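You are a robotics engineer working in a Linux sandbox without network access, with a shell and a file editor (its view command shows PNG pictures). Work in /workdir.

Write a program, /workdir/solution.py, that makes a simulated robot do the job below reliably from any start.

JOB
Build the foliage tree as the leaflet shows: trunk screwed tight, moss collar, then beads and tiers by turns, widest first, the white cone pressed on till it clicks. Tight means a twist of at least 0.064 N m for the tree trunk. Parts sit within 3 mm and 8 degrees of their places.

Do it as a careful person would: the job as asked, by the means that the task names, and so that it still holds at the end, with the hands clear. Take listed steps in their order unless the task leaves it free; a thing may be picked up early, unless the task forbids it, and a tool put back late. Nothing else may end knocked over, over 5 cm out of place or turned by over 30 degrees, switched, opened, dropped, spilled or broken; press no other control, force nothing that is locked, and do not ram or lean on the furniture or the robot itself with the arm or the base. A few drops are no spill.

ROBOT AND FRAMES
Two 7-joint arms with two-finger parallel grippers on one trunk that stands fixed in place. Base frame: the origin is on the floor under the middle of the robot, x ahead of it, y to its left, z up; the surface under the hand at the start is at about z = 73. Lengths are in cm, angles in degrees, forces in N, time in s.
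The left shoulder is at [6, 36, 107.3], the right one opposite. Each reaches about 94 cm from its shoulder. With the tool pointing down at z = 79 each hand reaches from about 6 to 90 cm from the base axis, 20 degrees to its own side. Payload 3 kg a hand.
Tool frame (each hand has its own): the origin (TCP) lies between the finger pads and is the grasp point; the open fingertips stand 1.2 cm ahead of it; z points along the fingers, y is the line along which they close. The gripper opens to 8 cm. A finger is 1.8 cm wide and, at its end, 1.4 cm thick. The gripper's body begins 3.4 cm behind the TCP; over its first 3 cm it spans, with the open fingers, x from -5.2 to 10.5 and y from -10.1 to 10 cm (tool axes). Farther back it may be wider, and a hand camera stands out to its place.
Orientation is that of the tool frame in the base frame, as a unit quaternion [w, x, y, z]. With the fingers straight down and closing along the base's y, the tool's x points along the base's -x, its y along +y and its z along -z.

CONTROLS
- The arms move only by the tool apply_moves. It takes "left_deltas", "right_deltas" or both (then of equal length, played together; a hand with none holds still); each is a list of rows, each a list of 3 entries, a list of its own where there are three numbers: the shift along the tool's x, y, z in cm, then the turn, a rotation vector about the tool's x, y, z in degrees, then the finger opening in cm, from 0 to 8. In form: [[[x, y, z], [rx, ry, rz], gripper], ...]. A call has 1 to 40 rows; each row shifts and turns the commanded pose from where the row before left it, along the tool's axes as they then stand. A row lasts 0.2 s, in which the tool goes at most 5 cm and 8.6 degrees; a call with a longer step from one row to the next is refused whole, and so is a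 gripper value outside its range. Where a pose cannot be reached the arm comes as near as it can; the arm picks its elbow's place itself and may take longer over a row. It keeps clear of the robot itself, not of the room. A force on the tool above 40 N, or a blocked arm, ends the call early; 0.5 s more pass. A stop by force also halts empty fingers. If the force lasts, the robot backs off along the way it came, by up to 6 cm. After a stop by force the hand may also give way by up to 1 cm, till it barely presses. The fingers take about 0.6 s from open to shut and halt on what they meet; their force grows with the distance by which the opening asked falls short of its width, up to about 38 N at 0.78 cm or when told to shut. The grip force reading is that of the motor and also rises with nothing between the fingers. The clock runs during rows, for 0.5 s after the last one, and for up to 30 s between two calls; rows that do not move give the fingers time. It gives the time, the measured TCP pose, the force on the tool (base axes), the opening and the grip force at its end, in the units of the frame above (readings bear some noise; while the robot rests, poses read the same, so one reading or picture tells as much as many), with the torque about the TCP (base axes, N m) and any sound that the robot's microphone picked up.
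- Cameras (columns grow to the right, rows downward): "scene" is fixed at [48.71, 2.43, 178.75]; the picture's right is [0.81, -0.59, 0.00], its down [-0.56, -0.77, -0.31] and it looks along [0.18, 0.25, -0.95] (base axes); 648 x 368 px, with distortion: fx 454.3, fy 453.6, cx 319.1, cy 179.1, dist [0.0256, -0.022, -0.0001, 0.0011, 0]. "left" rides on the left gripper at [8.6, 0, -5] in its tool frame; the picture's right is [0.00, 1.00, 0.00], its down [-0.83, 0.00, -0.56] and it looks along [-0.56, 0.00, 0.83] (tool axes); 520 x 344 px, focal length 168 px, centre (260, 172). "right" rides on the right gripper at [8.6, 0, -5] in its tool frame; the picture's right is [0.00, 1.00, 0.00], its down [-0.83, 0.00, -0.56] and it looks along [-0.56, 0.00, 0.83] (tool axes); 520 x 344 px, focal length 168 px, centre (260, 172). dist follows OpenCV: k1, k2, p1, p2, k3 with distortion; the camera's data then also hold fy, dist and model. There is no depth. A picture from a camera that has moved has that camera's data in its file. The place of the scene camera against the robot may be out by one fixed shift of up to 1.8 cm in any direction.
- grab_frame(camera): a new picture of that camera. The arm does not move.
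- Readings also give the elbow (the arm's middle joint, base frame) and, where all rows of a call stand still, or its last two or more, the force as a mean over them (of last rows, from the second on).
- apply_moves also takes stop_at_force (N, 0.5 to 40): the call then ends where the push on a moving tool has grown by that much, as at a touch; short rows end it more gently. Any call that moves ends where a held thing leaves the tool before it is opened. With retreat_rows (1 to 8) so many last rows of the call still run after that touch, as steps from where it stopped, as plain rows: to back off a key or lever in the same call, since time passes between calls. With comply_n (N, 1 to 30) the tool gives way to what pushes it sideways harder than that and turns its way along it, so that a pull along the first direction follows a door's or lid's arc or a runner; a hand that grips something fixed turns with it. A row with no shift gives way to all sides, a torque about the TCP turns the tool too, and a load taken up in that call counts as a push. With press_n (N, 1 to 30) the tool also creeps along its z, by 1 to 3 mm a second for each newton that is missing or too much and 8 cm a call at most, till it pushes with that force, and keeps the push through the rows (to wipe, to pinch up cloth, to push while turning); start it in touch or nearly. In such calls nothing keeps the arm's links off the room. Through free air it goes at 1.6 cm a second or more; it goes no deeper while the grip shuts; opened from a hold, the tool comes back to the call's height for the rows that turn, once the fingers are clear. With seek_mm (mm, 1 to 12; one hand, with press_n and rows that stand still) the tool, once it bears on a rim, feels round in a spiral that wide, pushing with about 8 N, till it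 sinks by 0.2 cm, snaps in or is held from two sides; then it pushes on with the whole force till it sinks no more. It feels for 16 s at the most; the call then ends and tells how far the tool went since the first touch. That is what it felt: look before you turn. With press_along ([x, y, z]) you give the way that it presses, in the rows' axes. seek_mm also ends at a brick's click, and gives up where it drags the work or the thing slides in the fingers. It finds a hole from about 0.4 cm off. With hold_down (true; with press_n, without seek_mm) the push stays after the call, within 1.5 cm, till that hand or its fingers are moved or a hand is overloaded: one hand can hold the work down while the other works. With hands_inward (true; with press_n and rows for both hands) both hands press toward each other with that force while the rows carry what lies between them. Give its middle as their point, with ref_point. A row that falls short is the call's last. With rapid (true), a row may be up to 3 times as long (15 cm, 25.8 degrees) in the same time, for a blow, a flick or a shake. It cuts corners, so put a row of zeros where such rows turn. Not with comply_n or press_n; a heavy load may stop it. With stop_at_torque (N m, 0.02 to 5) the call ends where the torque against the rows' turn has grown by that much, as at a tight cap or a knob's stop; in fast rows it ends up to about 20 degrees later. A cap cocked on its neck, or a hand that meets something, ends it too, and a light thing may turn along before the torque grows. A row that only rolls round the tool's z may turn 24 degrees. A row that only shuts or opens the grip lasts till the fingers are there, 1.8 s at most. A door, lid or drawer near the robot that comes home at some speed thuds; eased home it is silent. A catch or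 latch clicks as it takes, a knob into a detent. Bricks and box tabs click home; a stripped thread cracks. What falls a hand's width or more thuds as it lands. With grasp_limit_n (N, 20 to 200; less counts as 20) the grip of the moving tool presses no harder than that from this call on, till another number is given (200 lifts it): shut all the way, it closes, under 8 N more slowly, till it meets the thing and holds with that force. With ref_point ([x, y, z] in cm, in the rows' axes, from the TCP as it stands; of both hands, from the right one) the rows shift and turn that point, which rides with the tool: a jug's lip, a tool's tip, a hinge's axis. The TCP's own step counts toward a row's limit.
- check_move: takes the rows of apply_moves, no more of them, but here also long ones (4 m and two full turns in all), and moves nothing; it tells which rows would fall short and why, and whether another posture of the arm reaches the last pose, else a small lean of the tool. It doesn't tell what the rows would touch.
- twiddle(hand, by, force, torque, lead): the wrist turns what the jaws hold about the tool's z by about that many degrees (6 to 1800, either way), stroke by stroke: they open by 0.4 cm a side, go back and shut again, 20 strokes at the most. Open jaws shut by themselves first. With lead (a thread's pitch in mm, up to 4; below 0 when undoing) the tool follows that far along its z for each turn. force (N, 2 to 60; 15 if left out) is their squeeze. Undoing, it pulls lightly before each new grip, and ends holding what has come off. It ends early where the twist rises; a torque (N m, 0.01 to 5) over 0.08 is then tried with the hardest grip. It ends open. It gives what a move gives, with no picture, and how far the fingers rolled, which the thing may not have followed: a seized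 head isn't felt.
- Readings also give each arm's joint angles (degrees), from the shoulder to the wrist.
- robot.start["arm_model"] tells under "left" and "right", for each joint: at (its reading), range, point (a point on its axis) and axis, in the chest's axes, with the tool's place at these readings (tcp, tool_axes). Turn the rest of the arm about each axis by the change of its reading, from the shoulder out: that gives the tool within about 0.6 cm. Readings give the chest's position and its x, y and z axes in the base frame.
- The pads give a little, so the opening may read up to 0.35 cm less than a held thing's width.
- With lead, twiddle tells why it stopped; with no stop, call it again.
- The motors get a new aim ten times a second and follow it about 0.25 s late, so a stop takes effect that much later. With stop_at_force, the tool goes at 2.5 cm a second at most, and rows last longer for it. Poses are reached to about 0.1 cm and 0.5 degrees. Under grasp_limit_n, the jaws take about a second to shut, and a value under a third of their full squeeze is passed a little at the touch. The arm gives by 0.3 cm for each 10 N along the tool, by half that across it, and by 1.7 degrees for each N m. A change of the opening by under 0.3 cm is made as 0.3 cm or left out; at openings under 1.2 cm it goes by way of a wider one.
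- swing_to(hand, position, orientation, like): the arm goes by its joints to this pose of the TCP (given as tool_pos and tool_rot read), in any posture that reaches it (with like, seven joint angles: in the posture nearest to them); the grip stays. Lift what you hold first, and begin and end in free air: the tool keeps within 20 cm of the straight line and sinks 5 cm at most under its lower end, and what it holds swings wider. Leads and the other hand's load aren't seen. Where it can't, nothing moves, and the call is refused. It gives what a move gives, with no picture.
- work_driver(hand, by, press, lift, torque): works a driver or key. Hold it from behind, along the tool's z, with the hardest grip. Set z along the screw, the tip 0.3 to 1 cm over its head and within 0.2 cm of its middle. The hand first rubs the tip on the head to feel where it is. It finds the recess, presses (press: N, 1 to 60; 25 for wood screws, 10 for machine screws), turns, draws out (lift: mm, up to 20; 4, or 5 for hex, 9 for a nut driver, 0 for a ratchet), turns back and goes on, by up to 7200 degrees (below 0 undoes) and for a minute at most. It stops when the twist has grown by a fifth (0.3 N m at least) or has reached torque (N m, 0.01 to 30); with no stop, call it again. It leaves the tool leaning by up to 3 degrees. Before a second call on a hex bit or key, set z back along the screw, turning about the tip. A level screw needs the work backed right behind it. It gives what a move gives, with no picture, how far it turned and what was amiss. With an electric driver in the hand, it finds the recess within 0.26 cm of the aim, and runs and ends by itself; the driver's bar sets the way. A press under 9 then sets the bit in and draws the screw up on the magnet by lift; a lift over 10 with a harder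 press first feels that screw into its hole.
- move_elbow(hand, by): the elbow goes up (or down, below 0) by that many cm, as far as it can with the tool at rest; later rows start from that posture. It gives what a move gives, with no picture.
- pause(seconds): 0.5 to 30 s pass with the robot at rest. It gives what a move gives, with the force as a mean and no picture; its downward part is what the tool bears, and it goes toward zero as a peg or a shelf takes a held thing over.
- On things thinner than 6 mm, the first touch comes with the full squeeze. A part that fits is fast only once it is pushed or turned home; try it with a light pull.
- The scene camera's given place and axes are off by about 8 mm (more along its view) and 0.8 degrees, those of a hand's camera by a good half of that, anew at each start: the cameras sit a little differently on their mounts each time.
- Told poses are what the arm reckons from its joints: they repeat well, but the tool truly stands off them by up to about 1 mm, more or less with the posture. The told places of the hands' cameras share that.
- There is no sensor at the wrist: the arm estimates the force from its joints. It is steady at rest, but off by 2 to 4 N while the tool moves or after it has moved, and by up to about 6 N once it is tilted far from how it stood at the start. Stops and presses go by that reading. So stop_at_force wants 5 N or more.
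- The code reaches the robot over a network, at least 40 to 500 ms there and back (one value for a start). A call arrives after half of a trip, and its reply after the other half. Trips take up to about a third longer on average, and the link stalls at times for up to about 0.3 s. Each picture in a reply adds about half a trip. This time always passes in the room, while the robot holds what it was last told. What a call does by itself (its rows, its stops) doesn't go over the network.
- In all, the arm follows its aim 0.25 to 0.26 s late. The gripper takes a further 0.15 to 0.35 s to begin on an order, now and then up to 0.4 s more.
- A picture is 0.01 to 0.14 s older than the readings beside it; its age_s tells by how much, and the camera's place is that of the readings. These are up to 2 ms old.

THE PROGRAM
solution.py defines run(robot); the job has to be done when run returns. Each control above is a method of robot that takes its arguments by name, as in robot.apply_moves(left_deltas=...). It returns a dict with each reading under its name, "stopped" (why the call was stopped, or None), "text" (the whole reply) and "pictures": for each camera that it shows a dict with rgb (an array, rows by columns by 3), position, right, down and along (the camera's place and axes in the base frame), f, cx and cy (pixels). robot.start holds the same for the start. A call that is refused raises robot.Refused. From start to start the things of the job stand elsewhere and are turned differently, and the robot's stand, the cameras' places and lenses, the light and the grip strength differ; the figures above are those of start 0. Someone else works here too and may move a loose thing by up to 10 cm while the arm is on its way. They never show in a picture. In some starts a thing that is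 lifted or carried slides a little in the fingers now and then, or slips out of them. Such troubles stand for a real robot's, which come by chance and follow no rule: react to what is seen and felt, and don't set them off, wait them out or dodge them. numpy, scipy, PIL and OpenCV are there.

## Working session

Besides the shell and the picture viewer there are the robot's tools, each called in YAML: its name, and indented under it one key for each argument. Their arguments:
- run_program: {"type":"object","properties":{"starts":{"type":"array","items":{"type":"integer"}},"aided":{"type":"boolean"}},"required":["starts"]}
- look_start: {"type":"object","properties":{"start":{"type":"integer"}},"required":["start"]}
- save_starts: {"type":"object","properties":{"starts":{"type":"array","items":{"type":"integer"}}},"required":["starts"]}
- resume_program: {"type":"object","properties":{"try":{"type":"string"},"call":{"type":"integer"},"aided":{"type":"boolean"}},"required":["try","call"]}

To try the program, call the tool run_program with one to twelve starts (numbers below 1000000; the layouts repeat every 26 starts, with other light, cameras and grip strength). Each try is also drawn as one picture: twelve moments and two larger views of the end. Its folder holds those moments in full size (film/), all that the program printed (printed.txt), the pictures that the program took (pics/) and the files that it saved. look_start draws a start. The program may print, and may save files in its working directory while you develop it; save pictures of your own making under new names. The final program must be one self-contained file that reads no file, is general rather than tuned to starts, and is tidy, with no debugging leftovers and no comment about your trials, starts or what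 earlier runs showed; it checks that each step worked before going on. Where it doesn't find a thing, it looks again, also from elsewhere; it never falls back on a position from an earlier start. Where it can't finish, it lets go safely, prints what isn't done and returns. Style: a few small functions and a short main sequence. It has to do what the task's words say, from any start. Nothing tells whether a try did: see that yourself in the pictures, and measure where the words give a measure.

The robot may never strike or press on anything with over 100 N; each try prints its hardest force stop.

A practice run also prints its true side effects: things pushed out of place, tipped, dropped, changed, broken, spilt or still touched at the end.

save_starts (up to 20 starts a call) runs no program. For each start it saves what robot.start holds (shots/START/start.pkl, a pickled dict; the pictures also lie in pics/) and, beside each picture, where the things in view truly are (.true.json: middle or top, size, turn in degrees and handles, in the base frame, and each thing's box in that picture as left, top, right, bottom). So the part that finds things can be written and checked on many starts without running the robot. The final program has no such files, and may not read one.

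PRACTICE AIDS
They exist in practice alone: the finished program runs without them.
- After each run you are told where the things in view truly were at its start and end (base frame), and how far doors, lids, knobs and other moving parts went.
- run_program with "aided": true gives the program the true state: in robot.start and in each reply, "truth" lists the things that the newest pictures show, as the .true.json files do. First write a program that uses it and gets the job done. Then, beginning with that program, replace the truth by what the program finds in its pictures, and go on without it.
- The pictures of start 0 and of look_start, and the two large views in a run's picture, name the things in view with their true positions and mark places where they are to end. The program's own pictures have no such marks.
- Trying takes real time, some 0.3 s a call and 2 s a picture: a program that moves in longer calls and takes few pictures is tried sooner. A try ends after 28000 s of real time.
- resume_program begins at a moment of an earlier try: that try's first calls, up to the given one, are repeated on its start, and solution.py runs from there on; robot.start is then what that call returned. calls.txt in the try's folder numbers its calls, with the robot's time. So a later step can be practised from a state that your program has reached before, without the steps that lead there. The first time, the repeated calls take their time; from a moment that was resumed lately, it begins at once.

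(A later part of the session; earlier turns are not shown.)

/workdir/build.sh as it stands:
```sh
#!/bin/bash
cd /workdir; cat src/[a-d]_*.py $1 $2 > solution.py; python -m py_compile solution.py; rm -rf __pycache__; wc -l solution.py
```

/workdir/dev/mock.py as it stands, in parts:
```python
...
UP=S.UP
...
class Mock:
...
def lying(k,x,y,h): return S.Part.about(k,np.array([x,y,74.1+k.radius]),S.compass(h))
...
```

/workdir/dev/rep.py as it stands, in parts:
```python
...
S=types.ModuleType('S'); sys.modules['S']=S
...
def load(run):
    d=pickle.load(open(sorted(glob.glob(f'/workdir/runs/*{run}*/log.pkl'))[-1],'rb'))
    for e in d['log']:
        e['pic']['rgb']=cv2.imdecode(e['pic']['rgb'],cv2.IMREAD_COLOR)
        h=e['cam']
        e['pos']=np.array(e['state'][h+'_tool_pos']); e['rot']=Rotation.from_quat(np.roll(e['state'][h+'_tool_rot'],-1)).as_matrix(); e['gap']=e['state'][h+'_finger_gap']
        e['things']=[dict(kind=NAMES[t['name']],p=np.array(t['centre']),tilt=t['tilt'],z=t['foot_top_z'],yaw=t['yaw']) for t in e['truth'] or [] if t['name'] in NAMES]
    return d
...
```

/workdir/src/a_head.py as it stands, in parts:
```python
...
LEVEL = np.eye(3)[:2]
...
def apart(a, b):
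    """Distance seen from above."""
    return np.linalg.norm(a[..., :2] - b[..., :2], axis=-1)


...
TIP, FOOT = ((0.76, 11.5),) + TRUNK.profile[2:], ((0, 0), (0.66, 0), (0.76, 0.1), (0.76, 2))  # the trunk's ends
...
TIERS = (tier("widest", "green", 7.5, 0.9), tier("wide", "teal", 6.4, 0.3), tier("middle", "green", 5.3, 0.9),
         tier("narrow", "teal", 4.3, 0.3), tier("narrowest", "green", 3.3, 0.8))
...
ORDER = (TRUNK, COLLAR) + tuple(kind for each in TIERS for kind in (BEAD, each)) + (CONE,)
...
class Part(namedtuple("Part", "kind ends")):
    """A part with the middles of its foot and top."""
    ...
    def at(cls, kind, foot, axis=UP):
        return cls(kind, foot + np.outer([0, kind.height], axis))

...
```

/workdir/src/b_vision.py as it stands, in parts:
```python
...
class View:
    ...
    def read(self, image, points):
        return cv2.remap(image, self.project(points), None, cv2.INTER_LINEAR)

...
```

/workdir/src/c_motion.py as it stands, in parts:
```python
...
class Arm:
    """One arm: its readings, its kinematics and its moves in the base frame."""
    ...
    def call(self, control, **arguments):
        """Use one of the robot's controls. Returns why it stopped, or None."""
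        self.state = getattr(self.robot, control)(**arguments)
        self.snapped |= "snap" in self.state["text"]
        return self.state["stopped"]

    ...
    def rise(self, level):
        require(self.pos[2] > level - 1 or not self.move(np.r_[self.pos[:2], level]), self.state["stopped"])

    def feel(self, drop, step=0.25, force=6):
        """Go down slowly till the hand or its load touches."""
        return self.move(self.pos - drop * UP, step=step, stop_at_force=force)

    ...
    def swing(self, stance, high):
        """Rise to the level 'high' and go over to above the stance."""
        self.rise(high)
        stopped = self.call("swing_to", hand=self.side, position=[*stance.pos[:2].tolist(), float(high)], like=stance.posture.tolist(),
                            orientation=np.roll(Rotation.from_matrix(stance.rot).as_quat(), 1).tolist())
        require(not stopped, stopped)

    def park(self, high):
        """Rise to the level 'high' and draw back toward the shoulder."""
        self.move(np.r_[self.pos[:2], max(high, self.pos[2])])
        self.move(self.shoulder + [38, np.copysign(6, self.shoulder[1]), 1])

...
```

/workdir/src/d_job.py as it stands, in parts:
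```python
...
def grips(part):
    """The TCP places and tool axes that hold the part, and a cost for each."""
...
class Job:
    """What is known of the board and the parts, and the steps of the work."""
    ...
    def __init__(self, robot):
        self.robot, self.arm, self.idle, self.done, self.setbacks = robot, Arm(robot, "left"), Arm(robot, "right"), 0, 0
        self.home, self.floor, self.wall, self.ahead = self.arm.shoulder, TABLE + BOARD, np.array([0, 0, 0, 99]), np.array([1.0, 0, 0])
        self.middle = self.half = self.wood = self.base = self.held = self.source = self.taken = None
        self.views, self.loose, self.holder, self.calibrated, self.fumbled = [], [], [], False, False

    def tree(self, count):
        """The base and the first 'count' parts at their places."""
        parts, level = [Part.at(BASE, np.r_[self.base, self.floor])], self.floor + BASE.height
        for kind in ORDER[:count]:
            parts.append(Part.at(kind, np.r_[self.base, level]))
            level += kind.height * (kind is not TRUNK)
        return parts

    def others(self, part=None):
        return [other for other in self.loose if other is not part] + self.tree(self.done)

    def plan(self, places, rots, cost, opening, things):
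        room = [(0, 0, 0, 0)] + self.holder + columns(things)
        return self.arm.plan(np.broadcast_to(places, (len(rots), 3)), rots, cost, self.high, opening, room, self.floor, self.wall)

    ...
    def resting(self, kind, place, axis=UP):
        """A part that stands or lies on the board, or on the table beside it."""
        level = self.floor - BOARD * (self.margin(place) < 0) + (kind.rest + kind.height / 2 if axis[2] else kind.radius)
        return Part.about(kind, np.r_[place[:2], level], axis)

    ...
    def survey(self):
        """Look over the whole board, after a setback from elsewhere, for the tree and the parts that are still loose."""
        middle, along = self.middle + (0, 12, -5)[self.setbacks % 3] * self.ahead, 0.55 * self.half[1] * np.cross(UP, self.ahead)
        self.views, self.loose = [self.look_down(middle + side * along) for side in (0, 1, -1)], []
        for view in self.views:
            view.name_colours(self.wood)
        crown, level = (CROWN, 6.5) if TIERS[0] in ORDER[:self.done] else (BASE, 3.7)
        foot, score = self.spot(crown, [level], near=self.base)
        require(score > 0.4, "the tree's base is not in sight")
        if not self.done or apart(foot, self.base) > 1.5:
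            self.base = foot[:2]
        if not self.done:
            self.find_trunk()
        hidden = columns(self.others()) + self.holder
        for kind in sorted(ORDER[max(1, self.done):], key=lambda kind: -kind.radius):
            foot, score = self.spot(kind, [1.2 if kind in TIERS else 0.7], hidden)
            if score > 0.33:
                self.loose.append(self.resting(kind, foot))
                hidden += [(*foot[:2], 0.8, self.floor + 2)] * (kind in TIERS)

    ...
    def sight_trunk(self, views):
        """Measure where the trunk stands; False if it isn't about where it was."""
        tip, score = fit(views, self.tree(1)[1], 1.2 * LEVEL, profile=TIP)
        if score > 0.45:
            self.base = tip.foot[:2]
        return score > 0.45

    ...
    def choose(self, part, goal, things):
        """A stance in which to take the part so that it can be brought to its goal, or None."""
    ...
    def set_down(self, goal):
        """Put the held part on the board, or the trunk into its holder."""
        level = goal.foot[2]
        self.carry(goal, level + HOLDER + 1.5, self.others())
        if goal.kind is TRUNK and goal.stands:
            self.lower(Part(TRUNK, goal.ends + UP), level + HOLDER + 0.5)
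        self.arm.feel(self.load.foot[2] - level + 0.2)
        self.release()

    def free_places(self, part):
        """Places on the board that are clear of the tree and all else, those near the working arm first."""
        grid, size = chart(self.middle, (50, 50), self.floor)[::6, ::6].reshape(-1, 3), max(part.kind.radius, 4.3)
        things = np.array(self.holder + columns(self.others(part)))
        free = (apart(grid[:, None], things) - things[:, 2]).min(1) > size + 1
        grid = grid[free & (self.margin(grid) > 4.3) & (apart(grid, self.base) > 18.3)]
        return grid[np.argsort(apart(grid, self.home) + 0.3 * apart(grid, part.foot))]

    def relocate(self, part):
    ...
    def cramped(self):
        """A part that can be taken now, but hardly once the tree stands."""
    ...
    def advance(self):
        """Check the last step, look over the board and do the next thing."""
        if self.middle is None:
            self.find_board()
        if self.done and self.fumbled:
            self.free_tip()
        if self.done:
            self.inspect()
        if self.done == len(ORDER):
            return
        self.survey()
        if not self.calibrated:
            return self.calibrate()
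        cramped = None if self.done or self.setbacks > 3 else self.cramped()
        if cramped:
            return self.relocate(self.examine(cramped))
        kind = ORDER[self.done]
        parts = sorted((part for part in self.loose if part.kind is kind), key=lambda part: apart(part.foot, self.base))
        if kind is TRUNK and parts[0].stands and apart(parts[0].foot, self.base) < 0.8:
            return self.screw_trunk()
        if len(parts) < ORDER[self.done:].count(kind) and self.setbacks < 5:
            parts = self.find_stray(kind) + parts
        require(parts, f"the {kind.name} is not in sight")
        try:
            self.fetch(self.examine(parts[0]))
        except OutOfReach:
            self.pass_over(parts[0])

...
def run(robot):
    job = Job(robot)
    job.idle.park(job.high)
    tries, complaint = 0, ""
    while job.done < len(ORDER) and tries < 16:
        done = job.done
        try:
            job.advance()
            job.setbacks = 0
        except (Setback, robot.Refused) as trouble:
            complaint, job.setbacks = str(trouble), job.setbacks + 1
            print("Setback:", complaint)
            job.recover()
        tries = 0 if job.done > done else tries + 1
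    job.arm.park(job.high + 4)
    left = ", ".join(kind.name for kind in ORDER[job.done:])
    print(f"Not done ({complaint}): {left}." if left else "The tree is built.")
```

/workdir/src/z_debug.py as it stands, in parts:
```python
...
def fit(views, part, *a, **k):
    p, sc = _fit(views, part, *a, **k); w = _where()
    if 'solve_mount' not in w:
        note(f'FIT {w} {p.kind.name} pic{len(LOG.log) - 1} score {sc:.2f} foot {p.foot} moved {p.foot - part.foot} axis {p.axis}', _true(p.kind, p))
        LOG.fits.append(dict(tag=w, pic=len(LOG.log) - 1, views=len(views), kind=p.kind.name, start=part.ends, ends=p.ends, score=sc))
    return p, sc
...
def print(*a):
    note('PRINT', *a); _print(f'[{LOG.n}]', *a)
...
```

```bash
cd /workdir && python - <<'E'
import re
p='src/d_job.py'; s=open(p).read()
def rep(a,b):
    global s
    assert s.count(a)==1,(s.count(a),a); s=s.replace(a,b)
rep("""        middle, along = self.middle + (0, 12, -5)[self.setbacks % 3] * self.ahead, 0.55 * self.half[1] * np.cross(UP, self.ahead)
""","""        shift, spread = ((0, 0.55), (3, 0.4), (-4, 0.7))[self.setbacks % 3]
        middle, along = self.middle + shift * self.ahead, spread * self.half[1] * np.cross(UP, self.ahead)
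""")
rep("""        tip, score = fit(views, self.tree(1)[1], 1.2 * LEVEL, profile=TIP)
""","""        covered = self.seat.foot[2] > self.shoulder - 3
        tip, score = fit(views, self.tree(1)[1], 1.2 * LEVEL, profile=TIP[1:] if covered else TIP)
""")
rep("self.arm.feel(self.load.foot[2] - level + 0.2)","self.arm.feel(self.load.foot[2] - level - 0.05)")
rep('''"""Places on the board that are clear of the tree and all else, those near the working arm first."""''',
    '''"""Places on the board that are clear of all else; first those near the working arm, last those behind the tree."""''')
rep("""        return grid[np.argsort(apart(grid, self.home) + 0.3 * apart(grid, part.foot))]
""","""        behind = (grid[:, :2] - self.base) @ self.ahead[:2] > 8
        return grid[np.argsort(apart(grid, self.home) + 0.3 * apart(grid, part.foot) + 30 * behind)]
""")
rep("cramped = None if self.done or self.setbacks > 3 else self.cramped()","cramped = None if self.done or self.tries > 10 else self.cramped()")
rep("""        self.robot, self.arm, self.idle, self.done, self.setbacks = robot, Arm(robot, "left"), Arm(robot, "right"), 0, 0
""","""        self.robot, self.arm, self.idle = robot, Arm(robot, "left"), Arm(robot, "right")
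        self.done, self.tries, self.setbacks = 0, 0, 0  # parts on the tree; rounds since the last; setbacks in a row
""")
rep("""    tries, complaint = 0, ""
    while job.done < len(ORDER) and tries < 16:
        done = job.done
""","""    complaint = "no headway"
    while job.done < len(ORDER) and job.tries < 20:
        done = job.done
""")
rep("tries = 0 if job.done > done else tries + 1","job.tries = 0 if job.done > done else job.tries + 1")
open(p,'w').write(s)
p='src/c_motion.py'; s=open(p).read()
rep("""        self.rise(high)
        stopped = self.call("swing_to", hand=self.side, position=[*stance.pos[:2].tolist(), float(high)], like=stance.posture.tolist(),
                            orientation=np.roll(Rotation.from_matrix(stance.rot).as_quat(), 1).tolist())
""","""        goal = dict(hand=self.side, position=[*stance.pos[:2].tolist(), float(high)], like=stance.posture.tolist(),
                    orientation=np.roll(Rotation.from_matrix(stance.rot).as_quat(), 1).tolist())
        self.rise(high)
        try:
            stopped = self.call("swing_to", **goal)
        except self.robot.Refused:
            self.park(high)
            stopped = self.call("swing_to", **goal)
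""")
open(p,'w').write(s)
E
cat dev/mock.py | head -150
```

```text
"""A crude stand-in robot, to catch exceptions and to try the planner on odd poses."""
from rep import *
import copy,time
UP=S.UP
def rgb(name):
    a,b,c=np.array(S.COLOURS[name])+[-0.35,-0.26,2.58] if name in S.COLOURS else {'dark':(0.5,0.1,1.9),'white':(0.3,.2,2.6),'hub':(0.63,-.22,2.26)}[name]
    g=2*c; return tuple(float(x) for x in np.clip(np.exp([g-a/3,g,g+b])-12,0,255))
class Mock:
    class Refused(Exception): pass
    def __init__(s,start=1,drop=None,verbose=False):
        s.start=pickle.load(open(f'/workdir/shots/{start}/start.pkl','rb')); s.arm=S.Arm(s,'left'); s.state={k:v for k,v in s.start.items()}
        s.pos,s.rot,s.gap,s.q=s.arm.pos,s.arm.rot,8.0,s.arm.joints; a=S.Arm(s,'right'); s.other=(a,a.pos,a.rot,8.0,a.joints); s.held=None; s.n=0; s.drop=drop; s.verbose=verbose; s.clicked=False
        T=S.TIERS; P=lambda k,x,y: S.Part.at(k,np.array([x,y,74.1+k.rest]))
        s.parts=[P(S.BASE,67.7,27.5),P(S.TRUNK,67.7,16),P(S.COLLAR,67.2,40),P(S.CONE,85.4,30.5)]+[P(S.BEAD,*p) for p in ((70.2,9),(72.3,3),(79.7,21.7),(79.7,27.5),(79.7,33.3))]+[P(k,*p) for k,p in zip(T,((82.7,58),(83.7,-3.5),(81.7,11.3),(79.7,42.7),(69.2,50)))]
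        s.stack=78.1; s.order=[]; s.axis=np.array([67.7,27.5,0]); s.worst=99
    def use(s,h):
        if h!=s.arm.side: s.other,(s.arm,s.pos,s.rot,s.gap,s.q)=(s.arm,s.pos,s.rot,s.gap,s.q),s.other
    def reply(s,stopped=None,text=''):
        s.n+=1; s.state=dict(s.state,stopped=stopped,text=text,**{s.arm.side+k:v for k,v in dict(_tool_pos=s.pos.round(2).tolist(),_tool_rot=np.roll(Rotation.from_matrix(s.rot).as_quat(),1).tolist(),_finger_gap=s.gap).items()})
        s.state[s.arm.side+'_joint angles']=s.q.tolist(); return s.state
    def pause(s,**k): return s.reply()
    def sync(s):
        if s.held: s.parts[s.held[0]]=S.Part(s.parts[s.held[0]].kind,s.pos+s.held[1]@s.rot.T)
    def swing_to(s,hand,position,orientation,like):
        s.use(hand); s.pos,s.rot,s.q=np.array(position),Rotation.from_quat(np.roll(orientation,-1)).as_matrix(),np.array(like); s.sync(); return s.reply()
    def support(s,p,held=False):
        d=S.apart(p.foot,s.axis); k=p.kind
        if not p.stands: return 74.1+k.radius
        if k is S.TRUNK: return 78.5 if d<.25 else 79.5 if d<1.15 else 78.1 if d<5.5 else 74.1
        if S.apart(s.parts[1].foot,s.axis)<.3 and d<k.width/2+.3: return 93.3 if d>.25 else s.stack if k is not S.CONE else 92.1 if s.clicked else 92.5
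        return 74.1+k.rest
    def let_go(s):
        i=s.held[0]; p=s.parts[i]; s.held=None; z=s.support(p)
        if p.stands and S.apart(p.foot,s.axis)<.25:
            s.parts[i]=S.Part.at(p.kind,s.axis+z*UP)
            if p.kind is not S.TRUNK and i not in s.order: s.stack+=p.kind.height; s.order.append(i)
        else: s.parts[i]=S.Part.at(p.kind,np.r_[p.foot[:2],z],UP if p.stands else S.compass(S.bearing(p.axis)))
    def apply_moves(s,left_deltas=None,right_deltas=None,stop_at_force=None):
        s.use('left' if left_deltas else 'right'); left_deltas=left_deltas or right_deltas
        assert 1<=len(left_deltas)<=40; text=''
        for sh,tu,g in left_deltas:
            assert np.linalg.norm(sh)<=5 and np.linalg.norm(tu)<=8.6 and 0<=g<=8
            s.pos=s.pos+s.rot@sh; s.rot=s.rot@Rotation.from_rotvec(tu,degrees=True).as_matrix(); s.sync()
            if s.held and g>s.gap+.2: s.let_go()
            if not s.held:
                for i,p in enumerate(s.parts[1:],1):
                    e=(p.ends-s.pos)@s.rot; pts=np.linspace(*e,40)
                    if g<p.kind.width<=s.gap+.01 and ((np.abs(pts[:,1])<1)&(np.abs(pts[:,0])<1.3)&(np.abs(pts[:,2])<1.2)).any(): s.held=(i,e*[1,0,1]); s.gap=p.kind.width-.12; s.sync(); break
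                else: s.gap=g
            if s.held and s.drop and (new:=s.drop(s,s.parts[s.held[0]])) is not None:
                s.parts[s.held[0]]=new; s.held=None; s.gap=0; return s.reply('left the tool')
            under=74.1-(s.pos[2]-S.tip_drop(s.rot))
            if s.held:
                p=s.parts[s.held[0]]
                if p.kind is S.CONE and (stop_at_force or 0)>20 and S.apart(p.foot,s.axis)<.25 and not s.clicked: s.clicked=True; text='heard: snap'
                under=max(under,s.support(p)-p.foot[2]) if (s.rot@sh)[2]<-1e-3 else under
            if under>0.01: s.pos=s.pos+under*UP; s.sync(); return s.reply('touch',text)
        q,spare=s.arm.inverse(s.pos[None],s.rot[None],s.q[None]); s.q=q[0]; s.worst=min(s.worst,spare[0])
        return s.reply(None,text)
    def twiddle(s,**k):
        ok=S.apart(s.parts[1].foot,s.axis)<.3 and S.apart(s.pos,s.axis)<.5
        if ok: s.parts[1]=S.Part.at(S.TRUNK,s.axis+78.1*UP)
        s.gap=2.5; return s.reply('the torque asked for' if ok else None)
    def grab_frame(s,camera):
        pic=dict(s.start['pictures'][camera],rgb=np.zeros((344,520,3),np.uint8)); v=S.View(pic,s.pos,s.rot,s.arm.mount)
        yy,xx=np.mgrid[:344,:520]; ray=np.dstack([(xx-v.centre[0])/v.focal,(yy-v.centre[1])/v.focal,np.ones_like(xx)])@v.axes.T
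        hit=v.eye+ray*((74.1-v.eye[2])/np.minimum(ray[...,2],-1e-3))[...,None]
        im=np.where(((np.abs(hit[...,0]-76.2)<16)&(np.abs(hit[...,1]-27.5)<41))[...,None],rgb('wood'),rgb('table')).astype(np.uint8)
        solids=[]
        def cyl(p,r0,z0,r1,z1,col,dz=0):
            a,b=np.linalg.svd([p.axis])[2][1:]; t=np.linspace(0,6.283,32)[:,None]; c=np.cos(t)*a+np.sin(t)*b
            pts=np.r_[p.foot+z0*p.axis+r0*c,p.foot+z1*p.axis+r1*c]; solids.append((max(p.foot[2]+z*p.axis[2] for z in (z0,z1))+dz,pts,col))
        for p in s.parts:
            k=p.kind
            if k is S.BASE: cyl(p,4.45,0,5.7,3.5,'grey'); cyl(p,5.7,3.5,5.4,4,'grey')
            elif k is S.TRUNK: [cyl(p,.76,z,.76,z+.5,'brown',-.3) for z in np.arange(0,13.9,.5)]; cyl(p,.36,14,.36,15.2,'brown')
            elif k is S.CONE: cyl(p,1,0,1,1.35,'gold'); cyl(p,.6,1.8,1,2.8,'white'); cyl(p,1,2.8,.6,4.1,'white')
            elif k in S.TIERS: cyl(p,k.radius,0,1.5,.6,k.colours[0]); cyl(p,1.4,0.6,1.4,1.35,'hub'); cyl(p,.86,1.35,.86,1.35,'dark',.01)
            else: cyl(p,k.radius,0.05,k.radius,k.height-.05,k.colours[0]); p.stands and cyl(p,.7,k.height,.7,k.height,'shade',.01)
        for _,pts,col in sorted(solids,key=lambda x:x[0]):
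            if ((pts-v.eye)@v.axes[:,2]).min()>1: cv2.fillConvexPoly(im,cv2.convexHull((v.project(pts)*16).astype(np.int32)),rgb(col),cv2.LINE_AA,4)
        pic['rgb']=np.clip(im+np.random.normal(0,2,im.shape),0,255).astype(np.uint8); s.pic=pic['rgb']; s.n+=1
        return {'pictures':{camera:pic}}
def lying(k,x,y,h): return S.Part.about(k,np.array([x,y,74.1+k.radius]),S.compass(h))
if __name__=='__main__':
    todo={**({S.TRUNK:lying(S.TRUNK,74,16,60)} if sys.argv[-1]=="t" else {}),S.CONE:lying(S.CONE,66,-4,20),S.BEAD:lying(S.BEAD,66,60,70)} if len(sys.argv)>1 else {}
    m=Mock(drop=lambda s,p: todo.pop(p.kind,None) if p.foot[2]>85 else None); t=time.time()
    if todo: m.parts[10]=S.Part.at(S.TIERS[1],np.array([85.5,-7,74.4]))
    _f=S.Job.examine
    def ex(j,p):
        r=_f(j,p); r.stands or print('examined',r.kind.name,r.foot,r.axis); return r
    S.Job.examine=ex
    S.run(m); print(m.n,[m.parts[i].kind.name for i in m.order],m.clicked,m.worst,time.time()-t)
```

```bash
cd /workdir/dev && (python mock.py & python mock.py drops; wait); cd .. && ./build.sh src/z_debug.py dev/drops_gen.py
```

```text
The tree is built.
807 ['moss collar', 'bead', 'widest tier', 'bead', 'wide tier', 'bead', 'middle tier', 'bead', 'narrow tier', 'bead', 'narrowest tier', 'white cone'] True 9.370261188607845 38.4615535736084
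Setback: left the tool
Setback: left the tool
Setback: the wide tier is out of the hand's reach
Setback: the wide tier is out of the hand's reach
Setback: the wide tier is out of the hand's reach
Setback: the wide tier is out of the hand's reach
Setback: the wide tier is out of the hand's reach
Setback: the wide tier is out of the hand's reach
Setback: the wide tier is out of the hand's reach
Setback: the wide tier is out of the hand's reach
Setback: the wide tier is out of the hand's reach
Setback: the wide tier is out of the hand's reach
Setback: the wide tier is out of the hand's reach
Setback: the wide tier is out of the hand's reach
Setback: the wide tier is out of the hand's reach
Setback: the wide tier is out of the hand's reach
Setback: the wide tier is out of the hand's reach
Setback: the wide tier is out of the hand's reach
Setback: the wide tier is out of the hand's reach
Setback: the wide tier is out of the hand's reach
Setback: the wide tier is out of the hand's reach
Setback: the wide tier is out of the hand's reach
Setback: the wide tier is out of the hand's reach
Not done (the wide tier is out of the hand's reach): wide tier, bead, middle tier, bead, narrow tier, bead, narrowest tier, white cone.
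1242 ['moss collar', 'bead', 'widest tier', 'bead'] False -99.0 217.93422150611877
1010 solution.py
```

```bash
cd /workdir/dev && cat > m5.py <<'E'
from mock import *
m=Mock(); j=S.Job(m); j.middle,j.half=np.array([76.2,27.5,0]),np.array([16,41.]); j.base=np.array([67.7,27.5]); j.done=5; j.holder=[(67.7,16,3,77.1)]
n=0.45*S.UP-0.89*j.ahead; j.wall=np.r_[n,-n@(j.middle+(j.half[0]+2)*j.ahead+(j.floor-1)*S.UP)]
T=S.TIERS; P=lambda k,x,y: S.Part.at(k,np.array([x,y,74.1+k.rest]))
rest=[P(S.BEAD,*p) for p in ((72.3,3),(65.6,58.8),(65.6,-4.2))]+[P(S.CONE,68,64)]+[P(k,*p) for k,p in zip(T[2:],((81.7,11.3),(79.7,42.7),(69.2,50)))]
for pos in ((85.5,-7),(87,-9),(90,-5),(80,-11),(88,2)):
    w=P(T[1],*pos); j.loose=rest+[w]
    for arm in 'lr':
        st=j.plan(*S.grips(w),4.6,j.others(w))
        fp=j.free_places(w)
        print(pos,j.arm.side,len(st),st and (st[0].room,st[0].rot[:,2]),len(fp),[tuple(p[:2].round(1).tolist()) for p in fp[::3][:40] if st and j.choose(w,j.resting(T[1],p),j.others(w))][:5])
        j.arm,j.idle=j.idle,j.arm
print(fp[:,:2].T)
E
time python m5.py
```

```text
(85.5, -7) left 0 [] 120 []
(85.5, -7) right 45 (np.float64(5.903089574551511), array([ 0.31,  0.14, -0.94])) 120 [(74.2, -6.0), (75.7, -7.5), (78.7, -3.0), (80.2, -1.5), (78.7, -6.0)]
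(87, -9) left 0 [] 120 []
(87, -9) right 36 (np.float64(5.925575966808546), array([ 0.5 ,  0.  , -0.87])) 120 [(74.2, -6.0), (74.2, -9.0), (78.7, -3.0), (80.2, -1.5), (78.7, -6.0)]
(90, -5) left 0 [] 120 []
(90, -5) right 0 [] 120 []
(80, -11) left 9 (np.float64(5.364399037209276), array([ 0.59, -0.26, -0.77])) 120 [(74.2, -6.0), (74.2, -9.0), (75.7, 58.5), (77.2, -6.0), (78.7, -4.5)]
(80, -11) right 266 (np.float64(6.291697951014152), array([-0.04,  0.34, -0.94])) 120 [(74.2, -6.0), (74.2, -9.0), (77.2, -6.0), (78.7, -4.5), (78.7, -7.5)]
(88, 2) left 0 [] 120 []
(88, 2) right 0 [] 120 []
[[74.2 75.7 74.2 75.7 74.2 75.7 75.7 75.7 78.7 77.2 80.2 80.2 78.7 81.7 77.2 81.7 80.2 83.2 78.7 86.2 77.2 86.2 86.2 86.2 81.7 83.2 80.2 84.7 78.7 86.2 77.2 87.7 87.7 86.2 87.7 83.2 81.7 84.7 87.7
  80.2 86.2 78.7 87.7 87.7 87.7 87.7 83.2 84.7 81.7 86.2 80.2 87.7 87.7 78.7 84.7 83.2 81.7 86.2 77.2 87.7 78.7 77.2 84.7 80.2 83.2 86.2 87.7 78.7 77.2 80.2 84.7 86.2 78.7 87.7 81.7 80.2 77.2 83.2
  78.7 81.7 86.2 87.7 80.2 83.2 81.7 78.7 84.7 80.2 87.7 83.2 81.7 86.2 84.7 80.2 83.2 86.2 81.7 84.7 83.2 87.7 86.2 81.7 84.7 83.2 87.7 86.2 84.7 87.7 83.2 86.2 84.7 87.7 86.2 84.7 87.7 86.2 87.7
  86.2 87.7 87.7]
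 [-6.  -6.  -7.5 -7.5 -9.  -9.  58.5 60.  -3.  -4.5 -1.5 -3.  -4.5 -1.5 -6.  -3.  -4.5 -1.5 -6.  24.  -7.5 25.5 27.  28.5 -4.5 -3.  -6.  -1.5 -7.5 30.  -9.  22.5 24.  31.5 25.5 -4.5 -6.  -3.  27.
  -7.5 -1.5 -9.   0.  28.5 30.  31.5 -6.  -4.5 -7.5 -3.  -9.  -1.5 33.  55.5 -6.  -7.5 -9.  -4.5 58.5 -3.  57.  60.  -7.5 55.5 -9.  -6.  -4.5 58.5 61.5 57.  -9.  -7.5 60.  -6.  55.5 58.5 63.  54.
  61.5 57.  -9.  -7.5 60.  55.5 58.5 63.  54.  61.5 -9.  57.  60.  52.5 55.5 63.  58.5 54.  61.5 57.  60.  52.5 55.5 63.  58.5 61.5 54.  57.  60.  55.5 63.  58.5 61.5 57.  60.  63.  58.5 61.5 60.
  63.  61.5 63. ]]
real	0m24.235s
user	0m23.824s
sys	0m0.600s
```

```bash
cd /workdir/dev && cat > m6.py <<'E'
from mock import *
import traceback
todo={S.CONE:lying(S.CONE,66,-4,20),S.BEAD:lying(S.BEAD,66,60,70)}
m=Mock(drop=lambda s,p: todo.pop(p.kind,None) if p.foot[2]>85 else None)
print(m.start['arm_model']['left'])
m.parts[10]=S.Part.at(S.TIERS[1],np.array([85.5,-7,74.4]))
_r=S.Job.relocate
def rel(j,p):
    try: return _r(j,p)
    except S.OutOfReach:
        print(j.arm.side,p.kind.name,p.ends,len(j.free_places(p)),len(j.plan(*S.grips(p),4.6,j.others(p))),[(o.kind.name,o.foot,o.axis) for o in j.loose],j.wall,j.middle,j.half)
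        if j.arm.side=='right': sys.exit()
        raise
S.Job.relocate=rel
S.run(m)
E
nohup python m6.py > m6.out 2>&1 &
```

```text
(no output)
```

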